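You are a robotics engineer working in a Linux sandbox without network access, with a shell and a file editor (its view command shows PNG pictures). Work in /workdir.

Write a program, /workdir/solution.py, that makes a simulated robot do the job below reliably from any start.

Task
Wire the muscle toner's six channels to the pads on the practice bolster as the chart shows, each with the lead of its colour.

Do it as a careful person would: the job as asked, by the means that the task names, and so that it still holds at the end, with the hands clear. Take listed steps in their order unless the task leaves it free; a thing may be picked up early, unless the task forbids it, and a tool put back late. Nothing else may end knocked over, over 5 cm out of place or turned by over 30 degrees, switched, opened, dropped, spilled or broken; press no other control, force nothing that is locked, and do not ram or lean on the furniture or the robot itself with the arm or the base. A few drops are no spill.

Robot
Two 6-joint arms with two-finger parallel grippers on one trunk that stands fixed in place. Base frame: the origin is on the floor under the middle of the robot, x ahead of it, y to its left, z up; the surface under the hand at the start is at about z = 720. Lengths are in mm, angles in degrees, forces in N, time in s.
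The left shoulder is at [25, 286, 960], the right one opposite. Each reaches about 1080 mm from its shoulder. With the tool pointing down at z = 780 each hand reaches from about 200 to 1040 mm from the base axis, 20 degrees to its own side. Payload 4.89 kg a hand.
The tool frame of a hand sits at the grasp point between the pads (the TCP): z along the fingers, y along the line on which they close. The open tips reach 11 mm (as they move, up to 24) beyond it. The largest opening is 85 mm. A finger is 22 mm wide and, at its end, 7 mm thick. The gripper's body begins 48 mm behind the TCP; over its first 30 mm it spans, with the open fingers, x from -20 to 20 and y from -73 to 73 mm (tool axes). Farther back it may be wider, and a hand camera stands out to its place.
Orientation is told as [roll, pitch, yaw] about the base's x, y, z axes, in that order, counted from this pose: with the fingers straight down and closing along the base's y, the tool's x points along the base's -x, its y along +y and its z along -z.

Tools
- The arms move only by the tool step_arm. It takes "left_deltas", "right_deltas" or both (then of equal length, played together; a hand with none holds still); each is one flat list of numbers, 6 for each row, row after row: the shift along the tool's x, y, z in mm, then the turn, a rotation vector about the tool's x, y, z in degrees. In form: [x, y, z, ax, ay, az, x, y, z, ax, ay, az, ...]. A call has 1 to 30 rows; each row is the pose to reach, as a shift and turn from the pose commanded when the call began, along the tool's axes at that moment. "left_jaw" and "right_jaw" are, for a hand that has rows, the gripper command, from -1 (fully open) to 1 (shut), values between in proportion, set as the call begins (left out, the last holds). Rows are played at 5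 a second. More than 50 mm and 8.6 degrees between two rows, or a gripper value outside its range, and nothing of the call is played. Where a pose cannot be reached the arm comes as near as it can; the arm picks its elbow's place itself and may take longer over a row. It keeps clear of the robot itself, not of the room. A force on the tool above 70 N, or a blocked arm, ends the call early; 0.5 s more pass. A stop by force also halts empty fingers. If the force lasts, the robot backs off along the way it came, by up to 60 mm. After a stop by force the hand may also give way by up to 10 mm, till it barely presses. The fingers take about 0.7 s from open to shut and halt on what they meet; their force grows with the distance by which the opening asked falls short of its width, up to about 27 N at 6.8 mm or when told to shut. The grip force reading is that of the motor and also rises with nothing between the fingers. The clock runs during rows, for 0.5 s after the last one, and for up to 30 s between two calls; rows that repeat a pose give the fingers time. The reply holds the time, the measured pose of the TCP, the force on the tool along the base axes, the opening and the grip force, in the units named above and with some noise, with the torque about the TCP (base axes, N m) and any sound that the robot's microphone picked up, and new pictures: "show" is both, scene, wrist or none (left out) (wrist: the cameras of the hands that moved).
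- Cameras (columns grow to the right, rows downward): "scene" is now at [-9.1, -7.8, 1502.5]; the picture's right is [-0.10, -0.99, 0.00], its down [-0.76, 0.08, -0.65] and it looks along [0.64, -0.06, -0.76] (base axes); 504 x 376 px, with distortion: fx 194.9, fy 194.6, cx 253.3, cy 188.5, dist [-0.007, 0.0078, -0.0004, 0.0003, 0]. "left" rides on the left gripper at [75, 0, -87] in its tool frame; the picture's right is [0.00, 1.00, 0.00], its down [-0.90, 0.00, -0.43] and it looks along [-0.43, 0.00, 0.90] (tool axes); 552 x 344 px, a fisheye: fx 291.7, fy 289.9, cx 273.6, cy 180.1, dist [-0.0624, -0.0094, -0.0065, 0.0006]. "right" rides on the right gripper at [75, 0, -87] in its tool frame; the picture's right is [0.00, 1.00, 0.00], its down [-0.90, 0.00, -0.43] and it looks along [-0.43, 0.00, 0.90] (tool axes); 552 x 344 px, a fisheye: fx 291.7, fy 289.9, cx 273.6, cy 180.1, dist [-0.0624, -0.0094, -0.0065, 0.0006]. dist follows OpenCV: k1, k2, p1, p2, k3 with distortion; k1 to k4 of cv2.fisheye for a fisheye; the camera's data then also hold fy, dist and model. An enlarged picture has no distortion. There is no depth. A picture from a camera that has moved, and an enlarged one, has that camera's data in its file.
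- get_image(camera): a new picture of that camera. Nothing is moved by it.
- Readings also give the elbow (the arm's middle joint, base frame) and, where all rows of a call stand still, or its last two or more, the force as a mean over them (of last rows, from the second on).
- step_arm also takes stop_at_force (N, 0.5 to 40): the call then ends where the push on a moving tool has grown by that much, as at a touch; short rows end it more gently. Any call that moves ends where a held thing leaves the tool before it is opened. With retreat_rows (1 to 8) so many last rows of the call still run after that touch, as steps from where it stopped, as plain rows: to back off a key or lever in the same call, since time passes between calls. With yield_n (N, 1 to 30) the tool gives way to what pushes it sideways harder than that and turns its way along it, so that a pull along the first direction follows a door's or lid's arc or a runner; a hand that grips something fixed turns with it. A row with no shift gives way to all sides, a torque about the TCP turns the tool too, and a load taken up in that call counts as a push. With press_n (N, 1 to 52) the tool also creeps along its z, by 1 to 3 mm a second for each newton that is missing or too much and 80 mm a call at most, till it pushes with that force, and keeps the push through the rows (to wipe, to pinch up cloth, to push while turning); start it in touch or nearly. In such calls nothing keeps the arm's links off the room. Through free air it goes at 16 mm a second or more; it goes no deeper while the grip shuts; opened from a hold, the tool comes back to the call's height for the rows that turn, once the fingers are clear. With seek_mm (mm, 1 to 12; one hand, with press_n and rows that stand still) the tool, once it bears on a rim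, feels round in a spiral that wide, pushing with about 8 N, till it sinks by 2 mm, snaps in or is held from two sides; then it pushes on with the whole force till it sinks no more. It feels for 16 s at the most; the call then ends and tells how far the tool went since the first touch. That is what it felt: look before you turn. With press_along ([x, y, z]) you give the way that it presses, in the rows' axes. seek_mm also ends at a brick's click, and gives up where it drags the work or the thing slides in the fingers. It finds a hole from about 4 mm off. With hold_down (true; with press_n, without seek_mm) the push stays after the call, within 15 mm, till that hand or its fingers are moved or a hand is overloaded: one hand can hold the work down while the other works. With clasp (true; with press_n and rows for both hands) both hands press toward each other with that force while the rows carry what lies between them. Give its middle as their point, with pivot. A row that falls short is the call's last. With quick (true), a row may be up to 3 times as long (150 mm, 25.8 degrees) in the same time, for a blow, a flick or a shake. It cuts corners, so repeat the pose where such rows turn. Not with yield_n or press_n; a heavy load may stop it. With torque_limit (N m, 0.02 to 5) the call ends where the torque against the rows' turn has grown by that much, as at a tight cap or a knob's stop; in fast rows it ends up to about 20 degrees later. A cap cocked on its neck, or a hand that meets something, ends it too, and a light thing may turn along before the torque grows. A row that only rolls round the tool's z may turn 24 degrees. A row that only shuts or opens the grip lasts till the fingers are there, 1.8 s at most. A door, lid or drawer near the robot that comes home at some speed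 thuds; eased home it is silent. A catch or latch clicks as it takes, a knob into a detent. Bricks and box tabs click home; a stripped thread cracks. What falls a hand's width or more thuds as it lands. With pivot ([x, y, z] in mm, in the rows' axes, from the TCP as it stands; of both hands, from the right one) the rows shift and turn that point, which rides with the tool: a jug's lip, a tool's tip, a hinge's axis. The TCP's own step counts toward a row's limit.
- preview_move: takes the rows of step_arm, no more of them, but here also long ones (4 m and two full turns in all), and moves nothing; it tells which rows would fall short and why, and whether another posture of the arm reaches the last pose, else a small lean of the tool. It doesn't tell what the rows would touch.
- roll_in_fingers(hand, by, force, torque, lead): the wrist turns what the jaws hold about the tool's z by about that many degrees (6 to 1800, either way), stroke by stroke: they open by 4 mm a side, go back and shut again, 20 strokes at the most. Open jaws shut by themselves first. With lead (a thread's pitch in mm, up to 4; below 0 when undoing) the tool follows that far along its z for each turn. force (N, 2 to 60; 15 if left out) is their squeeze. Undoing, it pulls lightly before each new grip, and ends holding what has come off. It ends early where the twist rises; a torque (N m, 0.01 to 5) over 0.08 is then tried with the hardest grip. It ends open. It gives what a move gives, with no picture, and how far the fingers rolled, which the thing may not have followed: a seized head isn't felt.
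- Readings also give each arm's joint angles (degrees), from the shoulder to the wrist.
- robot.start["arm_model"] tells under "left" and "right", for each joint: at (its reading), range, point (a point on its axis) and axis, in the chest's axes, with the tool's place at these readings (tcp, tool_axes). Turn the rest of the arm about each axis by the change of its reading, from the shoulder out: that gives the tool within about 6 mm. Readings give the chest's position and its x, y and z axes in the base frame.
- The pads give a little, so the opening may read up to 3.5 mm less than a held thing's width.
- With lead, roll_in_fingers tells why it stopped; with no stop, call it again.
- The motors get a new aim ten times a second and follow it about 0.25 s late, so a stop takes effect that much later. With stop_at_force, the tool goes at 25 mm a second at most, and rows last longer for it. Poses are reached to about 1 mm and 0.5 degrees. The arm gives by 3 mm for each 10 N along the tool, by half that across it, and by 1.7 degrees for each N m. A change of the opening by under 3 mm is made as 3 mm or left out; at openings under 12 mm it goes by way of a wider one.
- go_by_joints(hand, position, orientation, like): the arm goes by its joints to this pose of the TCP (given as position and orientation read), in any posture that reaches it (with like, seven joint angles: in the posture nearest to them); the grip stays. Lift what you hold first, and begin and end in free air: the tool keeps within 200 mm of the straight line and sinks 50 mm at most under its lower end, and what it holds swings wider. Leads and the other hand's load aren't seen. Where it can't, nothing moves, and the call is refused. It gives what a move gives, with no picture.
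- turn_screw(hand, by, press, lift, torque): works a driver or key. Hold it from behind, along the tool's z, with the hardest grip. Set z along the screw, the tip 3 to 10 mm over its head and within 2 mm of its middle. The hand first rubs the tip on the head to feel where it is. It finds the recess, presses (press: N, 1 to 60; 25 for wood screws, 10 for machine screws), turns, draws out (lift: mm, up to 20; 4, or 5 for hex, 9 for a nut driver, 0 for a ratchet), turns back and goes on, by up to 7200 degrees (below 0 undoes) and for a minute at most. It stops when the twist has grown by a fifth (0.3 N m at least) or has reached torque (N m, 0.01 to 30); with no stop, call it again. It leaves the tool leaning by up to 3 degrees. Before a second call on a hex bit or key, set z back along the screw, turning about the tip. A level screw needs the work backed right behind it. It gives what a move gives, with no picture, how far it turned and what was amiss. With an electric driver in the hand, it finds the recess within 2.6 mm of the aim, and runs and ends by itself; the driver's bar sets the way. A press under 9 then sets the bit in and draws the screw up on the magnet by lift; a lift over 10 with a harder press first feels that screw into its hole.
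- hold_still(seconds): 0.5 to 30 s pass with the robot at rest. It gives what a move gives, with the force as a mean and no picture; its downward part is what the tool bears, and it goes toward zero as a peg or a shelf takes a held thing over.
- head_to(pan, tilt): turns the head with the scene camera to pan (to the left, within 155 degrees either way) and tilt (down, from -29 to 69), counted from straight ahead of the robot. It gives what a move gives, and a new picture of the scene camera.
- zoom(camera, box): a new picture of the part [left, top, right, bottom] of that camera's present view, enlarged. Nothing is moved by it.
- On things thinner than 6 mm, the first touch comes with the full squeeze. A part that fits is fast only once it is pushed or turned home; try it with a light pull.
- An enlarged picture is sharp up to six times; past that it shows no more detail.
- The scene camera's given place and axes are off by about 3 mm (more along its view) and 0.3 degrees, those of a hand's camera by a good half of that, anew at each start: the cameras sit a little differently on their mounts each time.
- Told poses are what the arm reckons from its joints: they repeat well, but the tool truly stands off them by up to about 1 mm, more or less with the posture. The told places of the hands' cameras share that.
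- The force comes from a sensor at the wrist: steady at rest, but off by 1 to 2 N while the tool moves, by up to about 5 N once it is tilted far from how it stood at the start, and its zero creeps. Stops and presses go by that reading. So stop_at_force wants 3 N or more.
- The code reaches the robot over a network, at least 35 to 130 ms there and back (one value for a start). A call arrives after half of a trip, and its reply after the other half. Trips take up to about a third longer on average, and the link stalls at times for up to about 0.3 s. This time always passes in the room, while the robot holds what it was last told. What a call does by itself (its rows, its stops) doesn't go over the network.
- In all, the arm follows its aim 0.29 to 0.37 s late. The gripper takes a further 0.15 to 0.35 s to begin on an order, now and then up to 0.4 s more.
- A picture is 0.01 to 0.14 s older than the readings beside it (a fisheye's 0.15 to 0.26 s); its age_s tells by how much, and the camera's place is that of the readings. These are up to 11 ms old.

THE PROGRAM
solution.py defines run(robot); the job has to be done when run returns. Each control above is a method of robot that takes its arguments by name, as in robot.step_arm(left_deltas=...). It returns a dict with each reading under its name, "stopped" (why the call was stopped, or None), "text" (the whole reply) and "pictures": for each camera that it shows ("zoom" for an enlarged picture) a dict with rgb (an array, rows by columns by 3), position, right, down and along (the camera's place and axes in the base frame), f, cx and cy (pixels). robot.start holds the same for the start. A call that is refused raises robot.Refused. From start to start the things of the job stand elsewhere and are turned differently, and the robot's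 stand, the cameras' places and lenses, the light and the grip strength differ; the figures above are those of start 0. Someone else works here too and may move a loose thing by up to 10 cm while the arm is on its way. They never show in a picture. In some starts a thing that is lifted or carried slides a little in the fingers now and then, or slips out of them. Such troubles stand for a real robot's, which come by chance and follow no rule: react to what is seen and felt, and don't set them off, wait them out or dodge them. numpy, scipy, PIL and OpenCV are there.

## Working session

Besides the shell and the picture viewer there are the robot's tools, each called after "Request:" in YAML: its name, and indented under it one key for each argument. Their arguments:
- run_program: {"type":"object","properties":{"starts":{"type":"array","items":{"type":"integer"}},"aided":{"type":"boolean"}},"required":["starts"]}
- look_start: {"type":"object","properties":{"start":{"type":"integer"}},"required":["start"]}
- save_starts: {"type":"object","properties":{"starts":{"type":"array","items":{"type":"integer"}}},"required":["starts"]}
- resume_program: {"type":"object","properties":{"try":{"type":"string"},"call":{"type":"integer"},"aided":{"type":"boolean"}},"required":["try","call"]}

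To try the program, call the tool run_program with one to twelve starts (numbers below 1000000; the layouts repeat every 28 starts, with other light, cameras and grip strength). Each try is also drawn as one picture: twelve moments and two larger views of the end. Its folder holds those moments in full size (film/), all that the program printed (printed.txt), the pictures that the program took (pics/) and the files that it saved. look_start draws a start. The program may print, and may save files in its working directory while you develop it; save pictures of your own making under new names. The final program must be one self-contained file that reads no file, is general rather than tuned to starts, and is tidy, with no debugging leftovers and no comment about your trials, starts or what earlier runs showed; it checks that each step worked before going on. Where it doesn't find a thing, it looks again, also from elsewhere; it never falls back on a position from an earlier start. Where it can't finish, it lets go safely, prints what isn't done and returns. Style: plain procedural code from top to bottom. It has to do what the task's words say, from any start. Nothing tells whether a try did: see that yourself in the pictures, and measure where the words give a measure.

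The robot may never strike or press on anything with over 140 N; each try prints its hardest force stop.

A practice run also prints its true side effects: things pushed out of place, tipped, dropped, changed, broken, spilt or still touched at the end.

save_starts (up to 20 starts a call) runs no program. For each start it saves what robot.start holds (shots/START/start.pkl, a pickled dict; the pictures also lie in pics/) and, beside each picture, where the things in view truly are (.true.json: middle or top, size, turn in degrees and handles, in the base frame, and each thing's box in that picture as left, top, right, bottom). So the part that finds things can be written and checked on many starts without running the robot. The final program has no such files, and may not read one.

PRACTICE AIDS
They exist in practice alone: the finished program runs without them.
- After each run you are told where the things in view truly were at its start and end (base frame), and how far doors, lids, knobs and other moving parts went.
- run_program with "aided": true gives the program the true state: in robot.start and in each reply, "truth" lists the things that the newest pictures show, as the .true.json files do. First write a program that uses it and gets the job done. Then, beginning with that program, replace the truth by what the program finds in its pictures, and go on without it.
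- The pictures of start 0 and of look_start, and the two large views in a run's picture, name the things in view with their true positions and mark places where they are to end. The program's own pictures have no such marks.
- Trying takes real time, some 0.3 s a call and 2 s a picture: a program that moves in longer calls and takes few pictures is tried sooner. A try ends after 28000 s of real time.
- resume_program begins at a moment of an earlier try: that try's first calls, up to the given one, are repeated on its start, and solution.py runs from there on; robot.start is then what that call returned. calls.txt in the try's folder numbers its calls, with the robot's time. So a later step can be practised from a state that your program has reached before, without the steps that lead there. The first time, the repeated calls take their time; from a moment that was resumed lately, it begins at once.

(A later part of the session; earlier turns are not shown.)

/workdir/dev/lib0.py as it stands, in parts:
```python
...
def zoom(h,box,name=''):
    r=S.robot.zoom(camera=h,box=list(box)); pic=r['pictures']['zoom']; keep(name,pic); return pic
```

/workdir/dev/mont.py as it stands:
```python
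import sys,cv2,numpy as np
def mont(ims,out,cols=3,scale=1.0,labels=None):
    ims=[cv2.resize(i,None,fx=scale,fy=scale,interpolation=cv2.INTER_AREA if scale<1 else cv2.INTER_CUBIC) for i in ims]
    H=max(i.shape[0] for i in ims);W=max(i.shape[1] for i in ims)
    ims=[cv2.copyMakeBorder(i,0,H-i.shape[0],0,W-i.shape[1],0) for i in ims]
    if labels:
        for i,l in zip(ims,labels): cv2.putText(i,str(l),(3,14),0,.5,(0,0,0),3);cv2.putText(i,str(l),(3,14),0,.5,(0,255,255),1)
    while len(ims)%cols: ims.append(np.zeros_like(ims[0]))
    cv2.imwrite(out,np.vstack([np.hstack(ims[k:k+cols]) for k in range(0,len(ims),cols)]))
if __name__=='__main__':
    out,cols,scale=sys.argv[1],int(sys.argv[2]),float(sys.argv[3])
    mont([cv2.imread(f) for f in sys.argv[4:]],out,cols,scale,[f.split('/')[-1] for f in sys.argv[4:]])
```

View /workdir/v/e1.png

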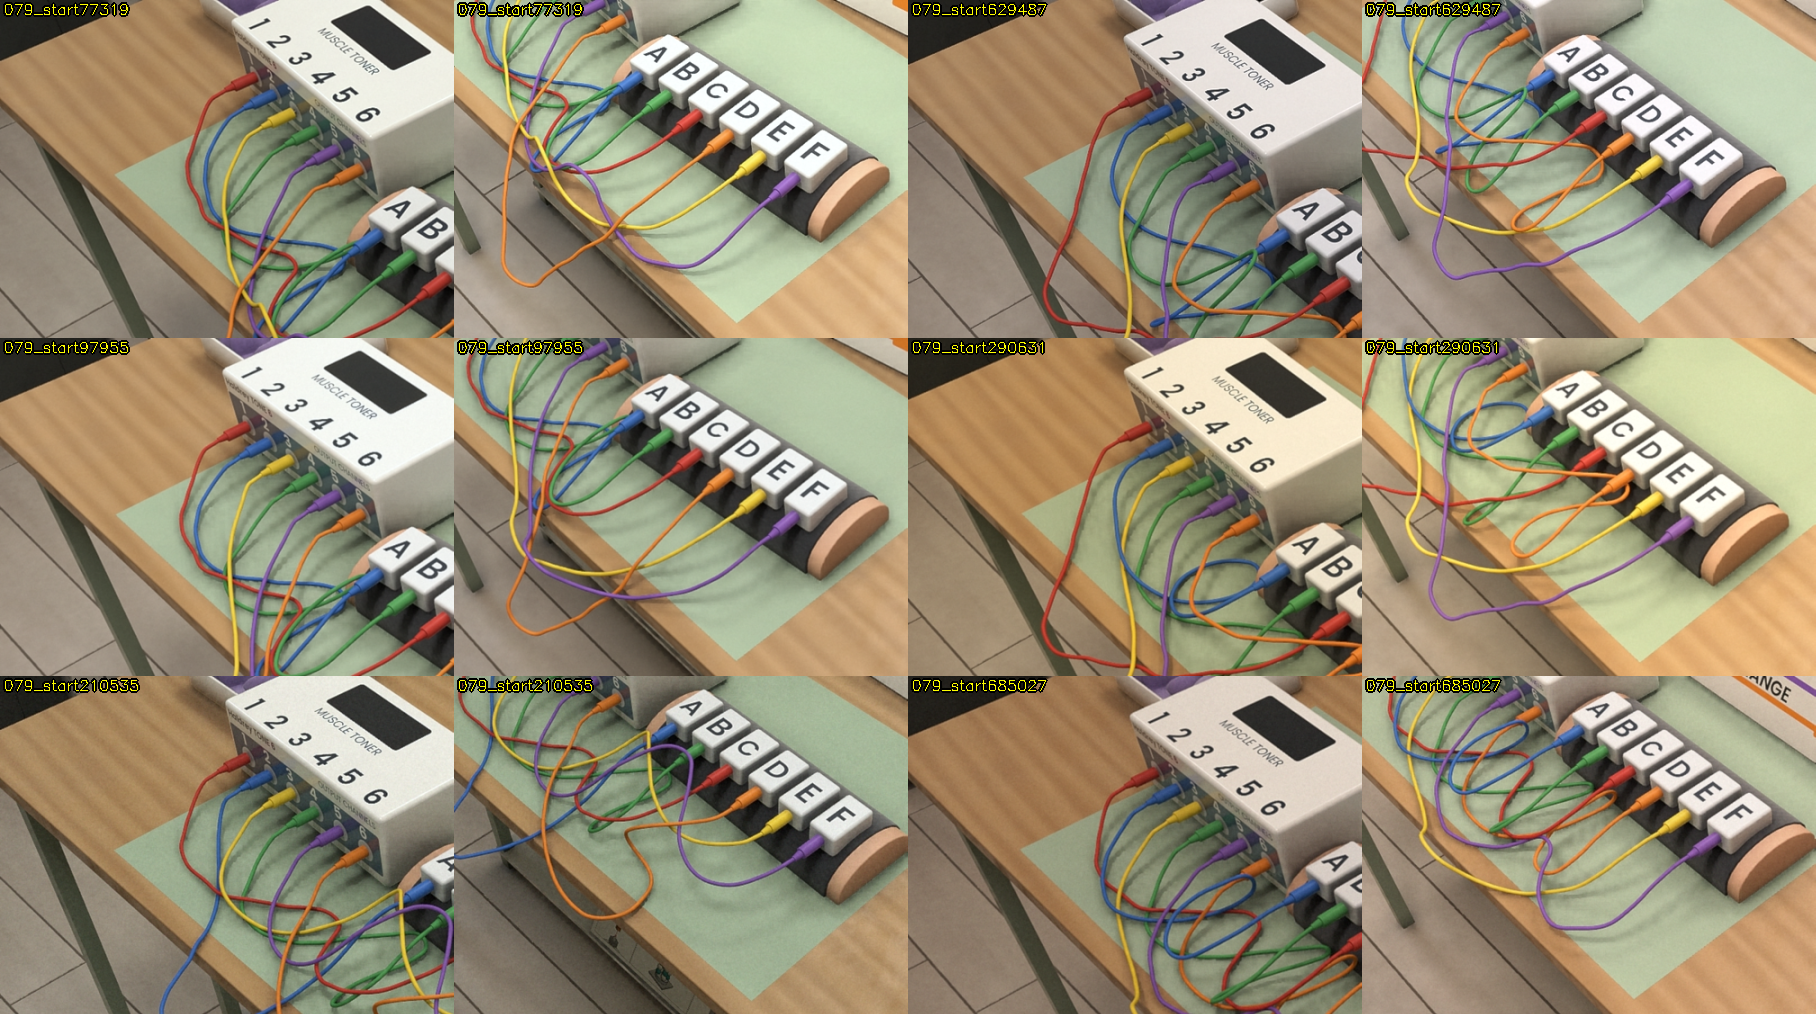

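View /workdir/v/e2.png

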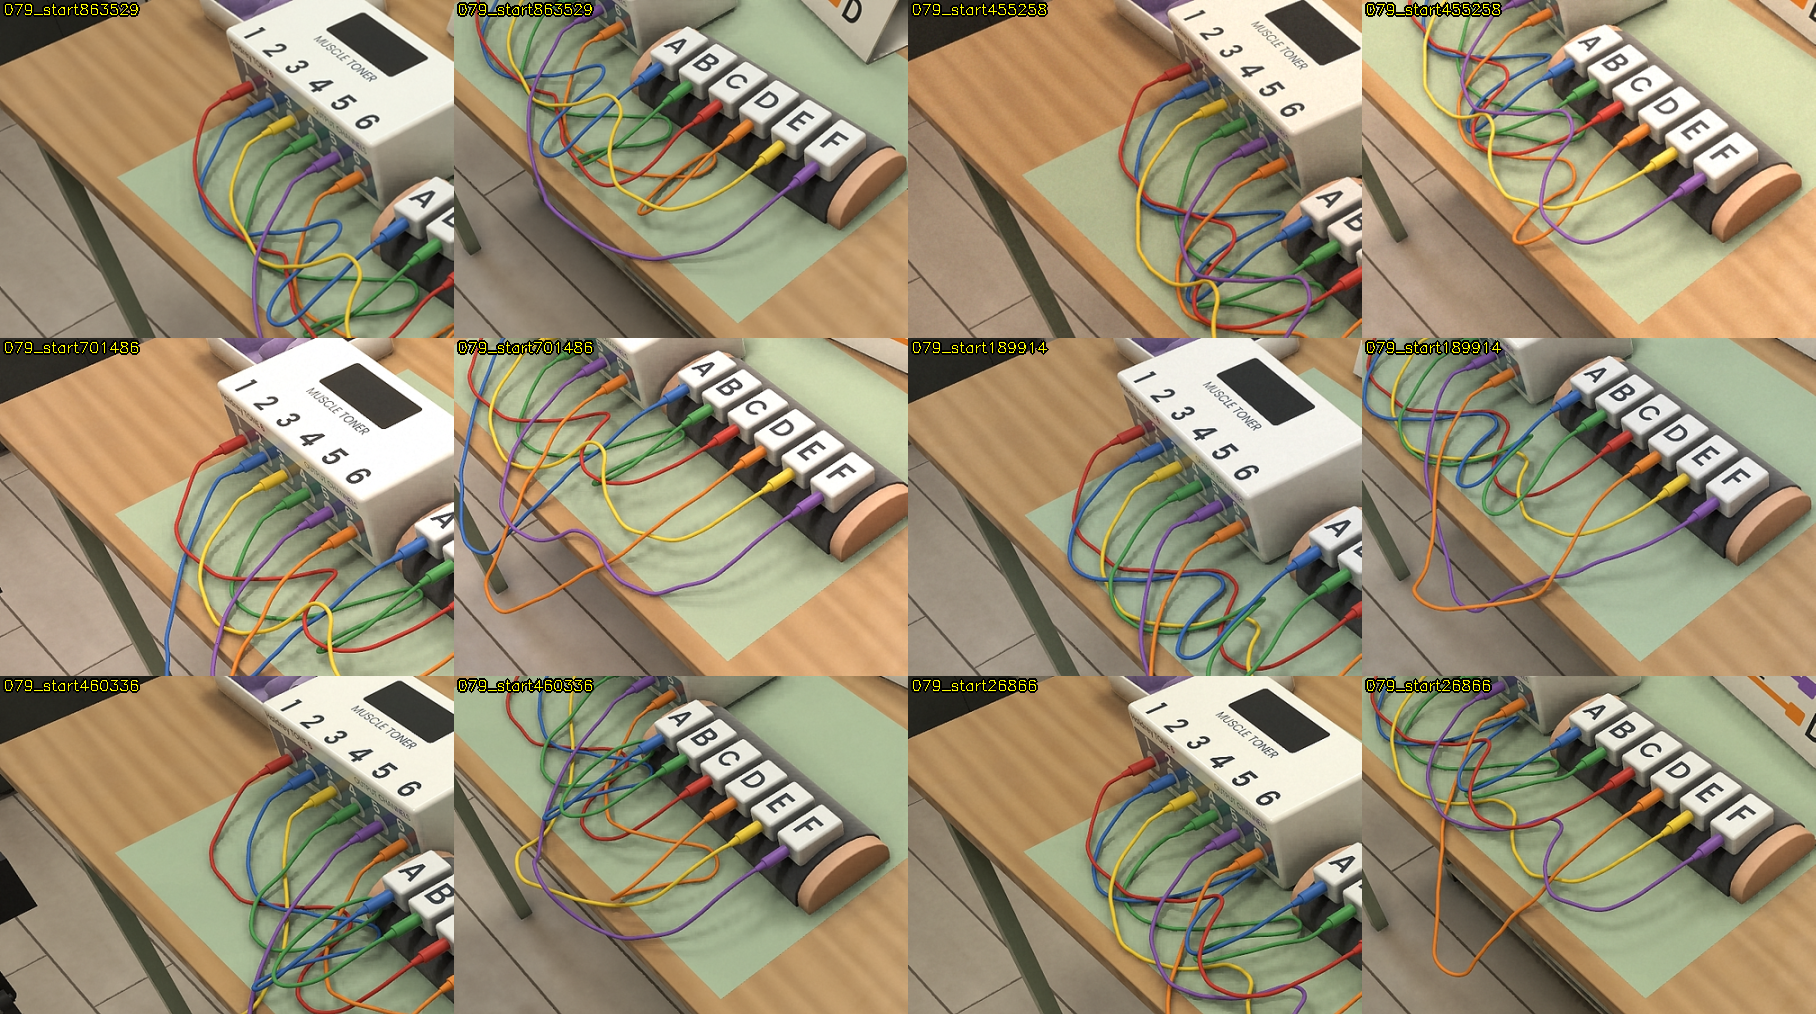

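```bash
cd /workdir; python - <<'P'
import sys,glob,cv2,numpy as np
sys.path.insert(0,'dev')
from mont import mont
S=[77319,629487,97955,290631,210535,685027,863529,455258,701486,189914,460336,26866]
ims=[];lab=[]
for s in S:
    F=sorted(glob.glob(f'runs/079_start{s}/pics/*zoom.png'),key=lambda f:int(f.split('/')[-1].split('_')[0]))
    ims.append(cv2.imread(F[3])); lab.append(str(s))
mont(ims,'v/ch.png',4,0.8,lab)
B={77319:[(719,165),(777,236),(659,95),(748,201),(629,60)],
629487:[(686,204),(749,270),(621,138),(717,237),(589,105),(653,171)],
97955:[(718,165),(778,235),(659,95),(749,200),(629,60),(689,130)],
290631:[(686,204),(750,269),(621,138),(717,237),(589,105)],
210535:[(716,34),(782,98),(649,-29),(749,65),(615,-60),(682,3)],
685027:[(749,210),(814,275),(684,145),(781,243),(652,112),(716,177)],
863529:[(735,145),(795,215),(674,76),(765,180),(645,41),(705,110)],
455258:[(699,187),(766,250),(631,124),(732,218),(597,93),(665,155)],
701486:[(755,198),(822,262),(690,134),(788,231),(656,102),(722,166)],
189914:[(711,178),(776,243),(647,113),(744,210),(614,80)],
460336:[(701,259),(767,323),(633,196),(734,290),(599,165)],
26866:[(747,142),(812,207),(682,77),(778,175),(649,45),(715,109)]}
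T={77319:[(1027,391),(993,364),(963,334),(930,306),(899,276)],629487:[(1000,466),(937,407),(874,348),(843,318)],97955:[(953,333),(922,303),(891,273)],
290631:[(1002,465),(971,435),(940,406),(907,377),(875,348)],210535:[(919,228),(887,199),(856,170)],701486:[(985,463),(953,434),(923,404),(892,373)],
189914:[(999,475),(967,446),(934,419),(902,390),(869,362)],460336:[(1014,488),(985,455),(955,425),(926,393),(895,363)]}
for n,D in(('bolster',B),('toner',T)):
    o=[]
    for s,p in D.items():
        p=np.array(p,float);p-=p.mean(0);o.append(round(float(abs(p@np.linalg.svd(p)[2][1]).max()),1))
    print(n,'largest offset from the row, mm',o)
P
cmp solution.py dev/final_v4.py && cmp solution.py runs/079_start26866/solution.py && echo same; grep -n "open(\|pickle\|truth\|#D\|note(\|NLEADS\|LOG\|imwrite" solution.py; grep -n "print(" solution.py; grep -n -i "start [0-9]\|trial\|earlier\|run [0-9]" solution.py; python - <<'P'
import ast,re
s=open('/workdir/solution.py').read();t=ast.parse(s)
print([n.name for n in t.body if isinstance(n,(ast.FunctionDef,ast.ClassDef)) and len(re.findall(r'\b%s\b'%n.name,s))<2])
P
```

```text
bolster largest offset from the row, mm [0.9, 0.6, 0.4, 0.7, 0.7, 0.5, 0.7, 0.5, 0.8, 0.4, 0.9, 1.1]
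toner largest offset from the row, mm [1.6, 0.3, 0.0, 0.8, 0.2, 0.8, 0.7, 0.9]
same
1511:        print(f"Setback: {trouble}.")
1535:    print(f"Not done: {'; '.join(missing)}." if missing else "All six channels are wired as the chart shows.")
[]
```

View /workdir/v/ch.png

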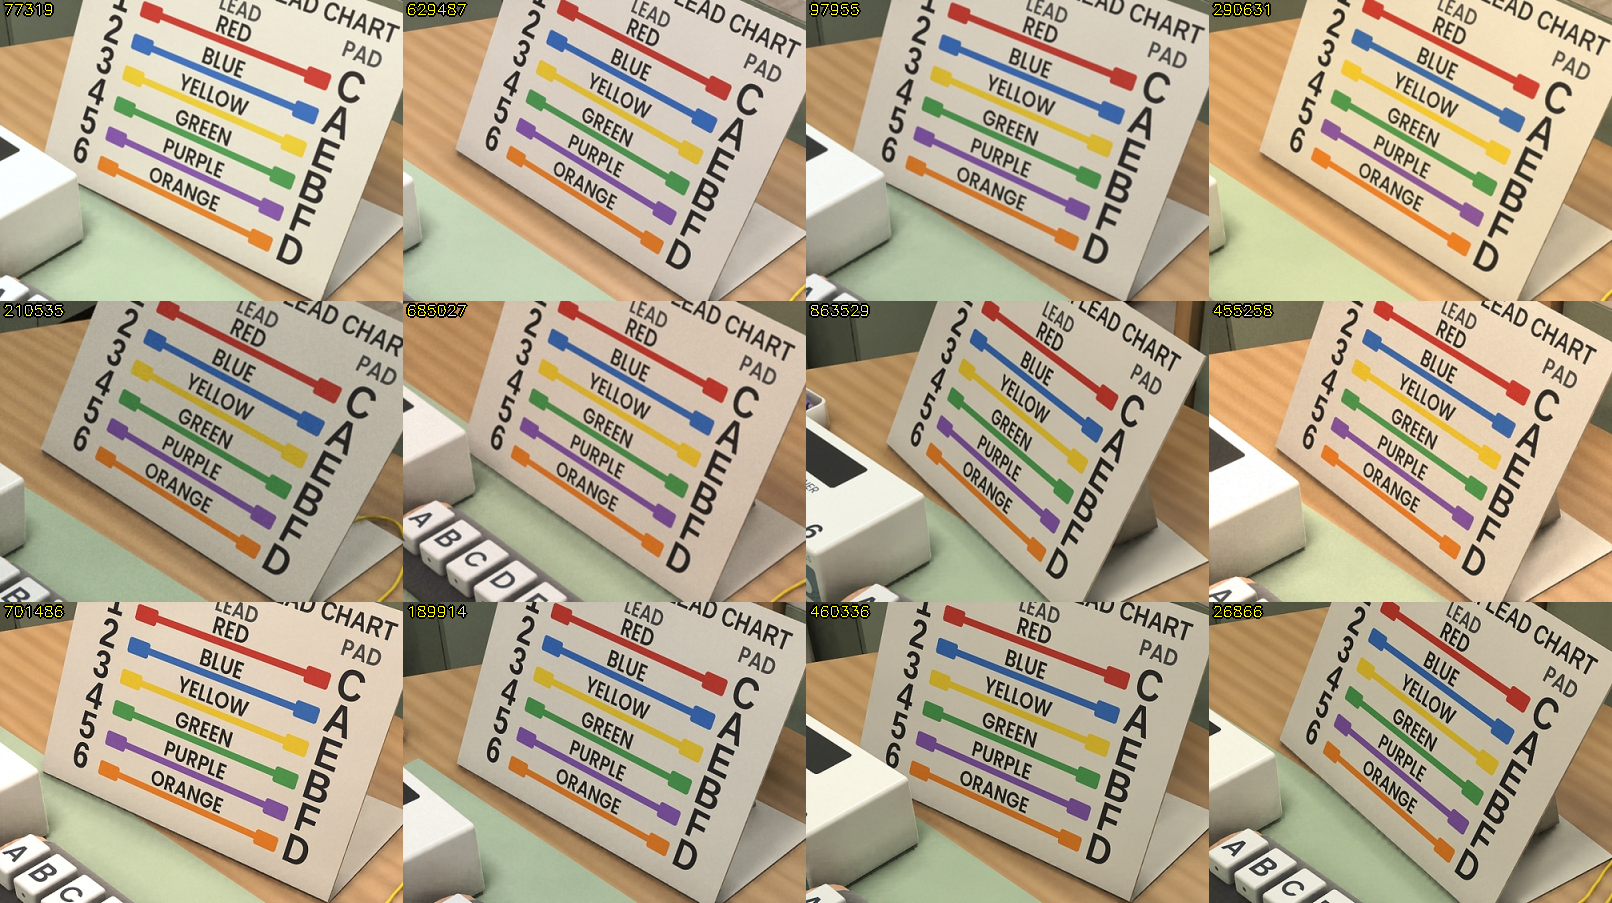

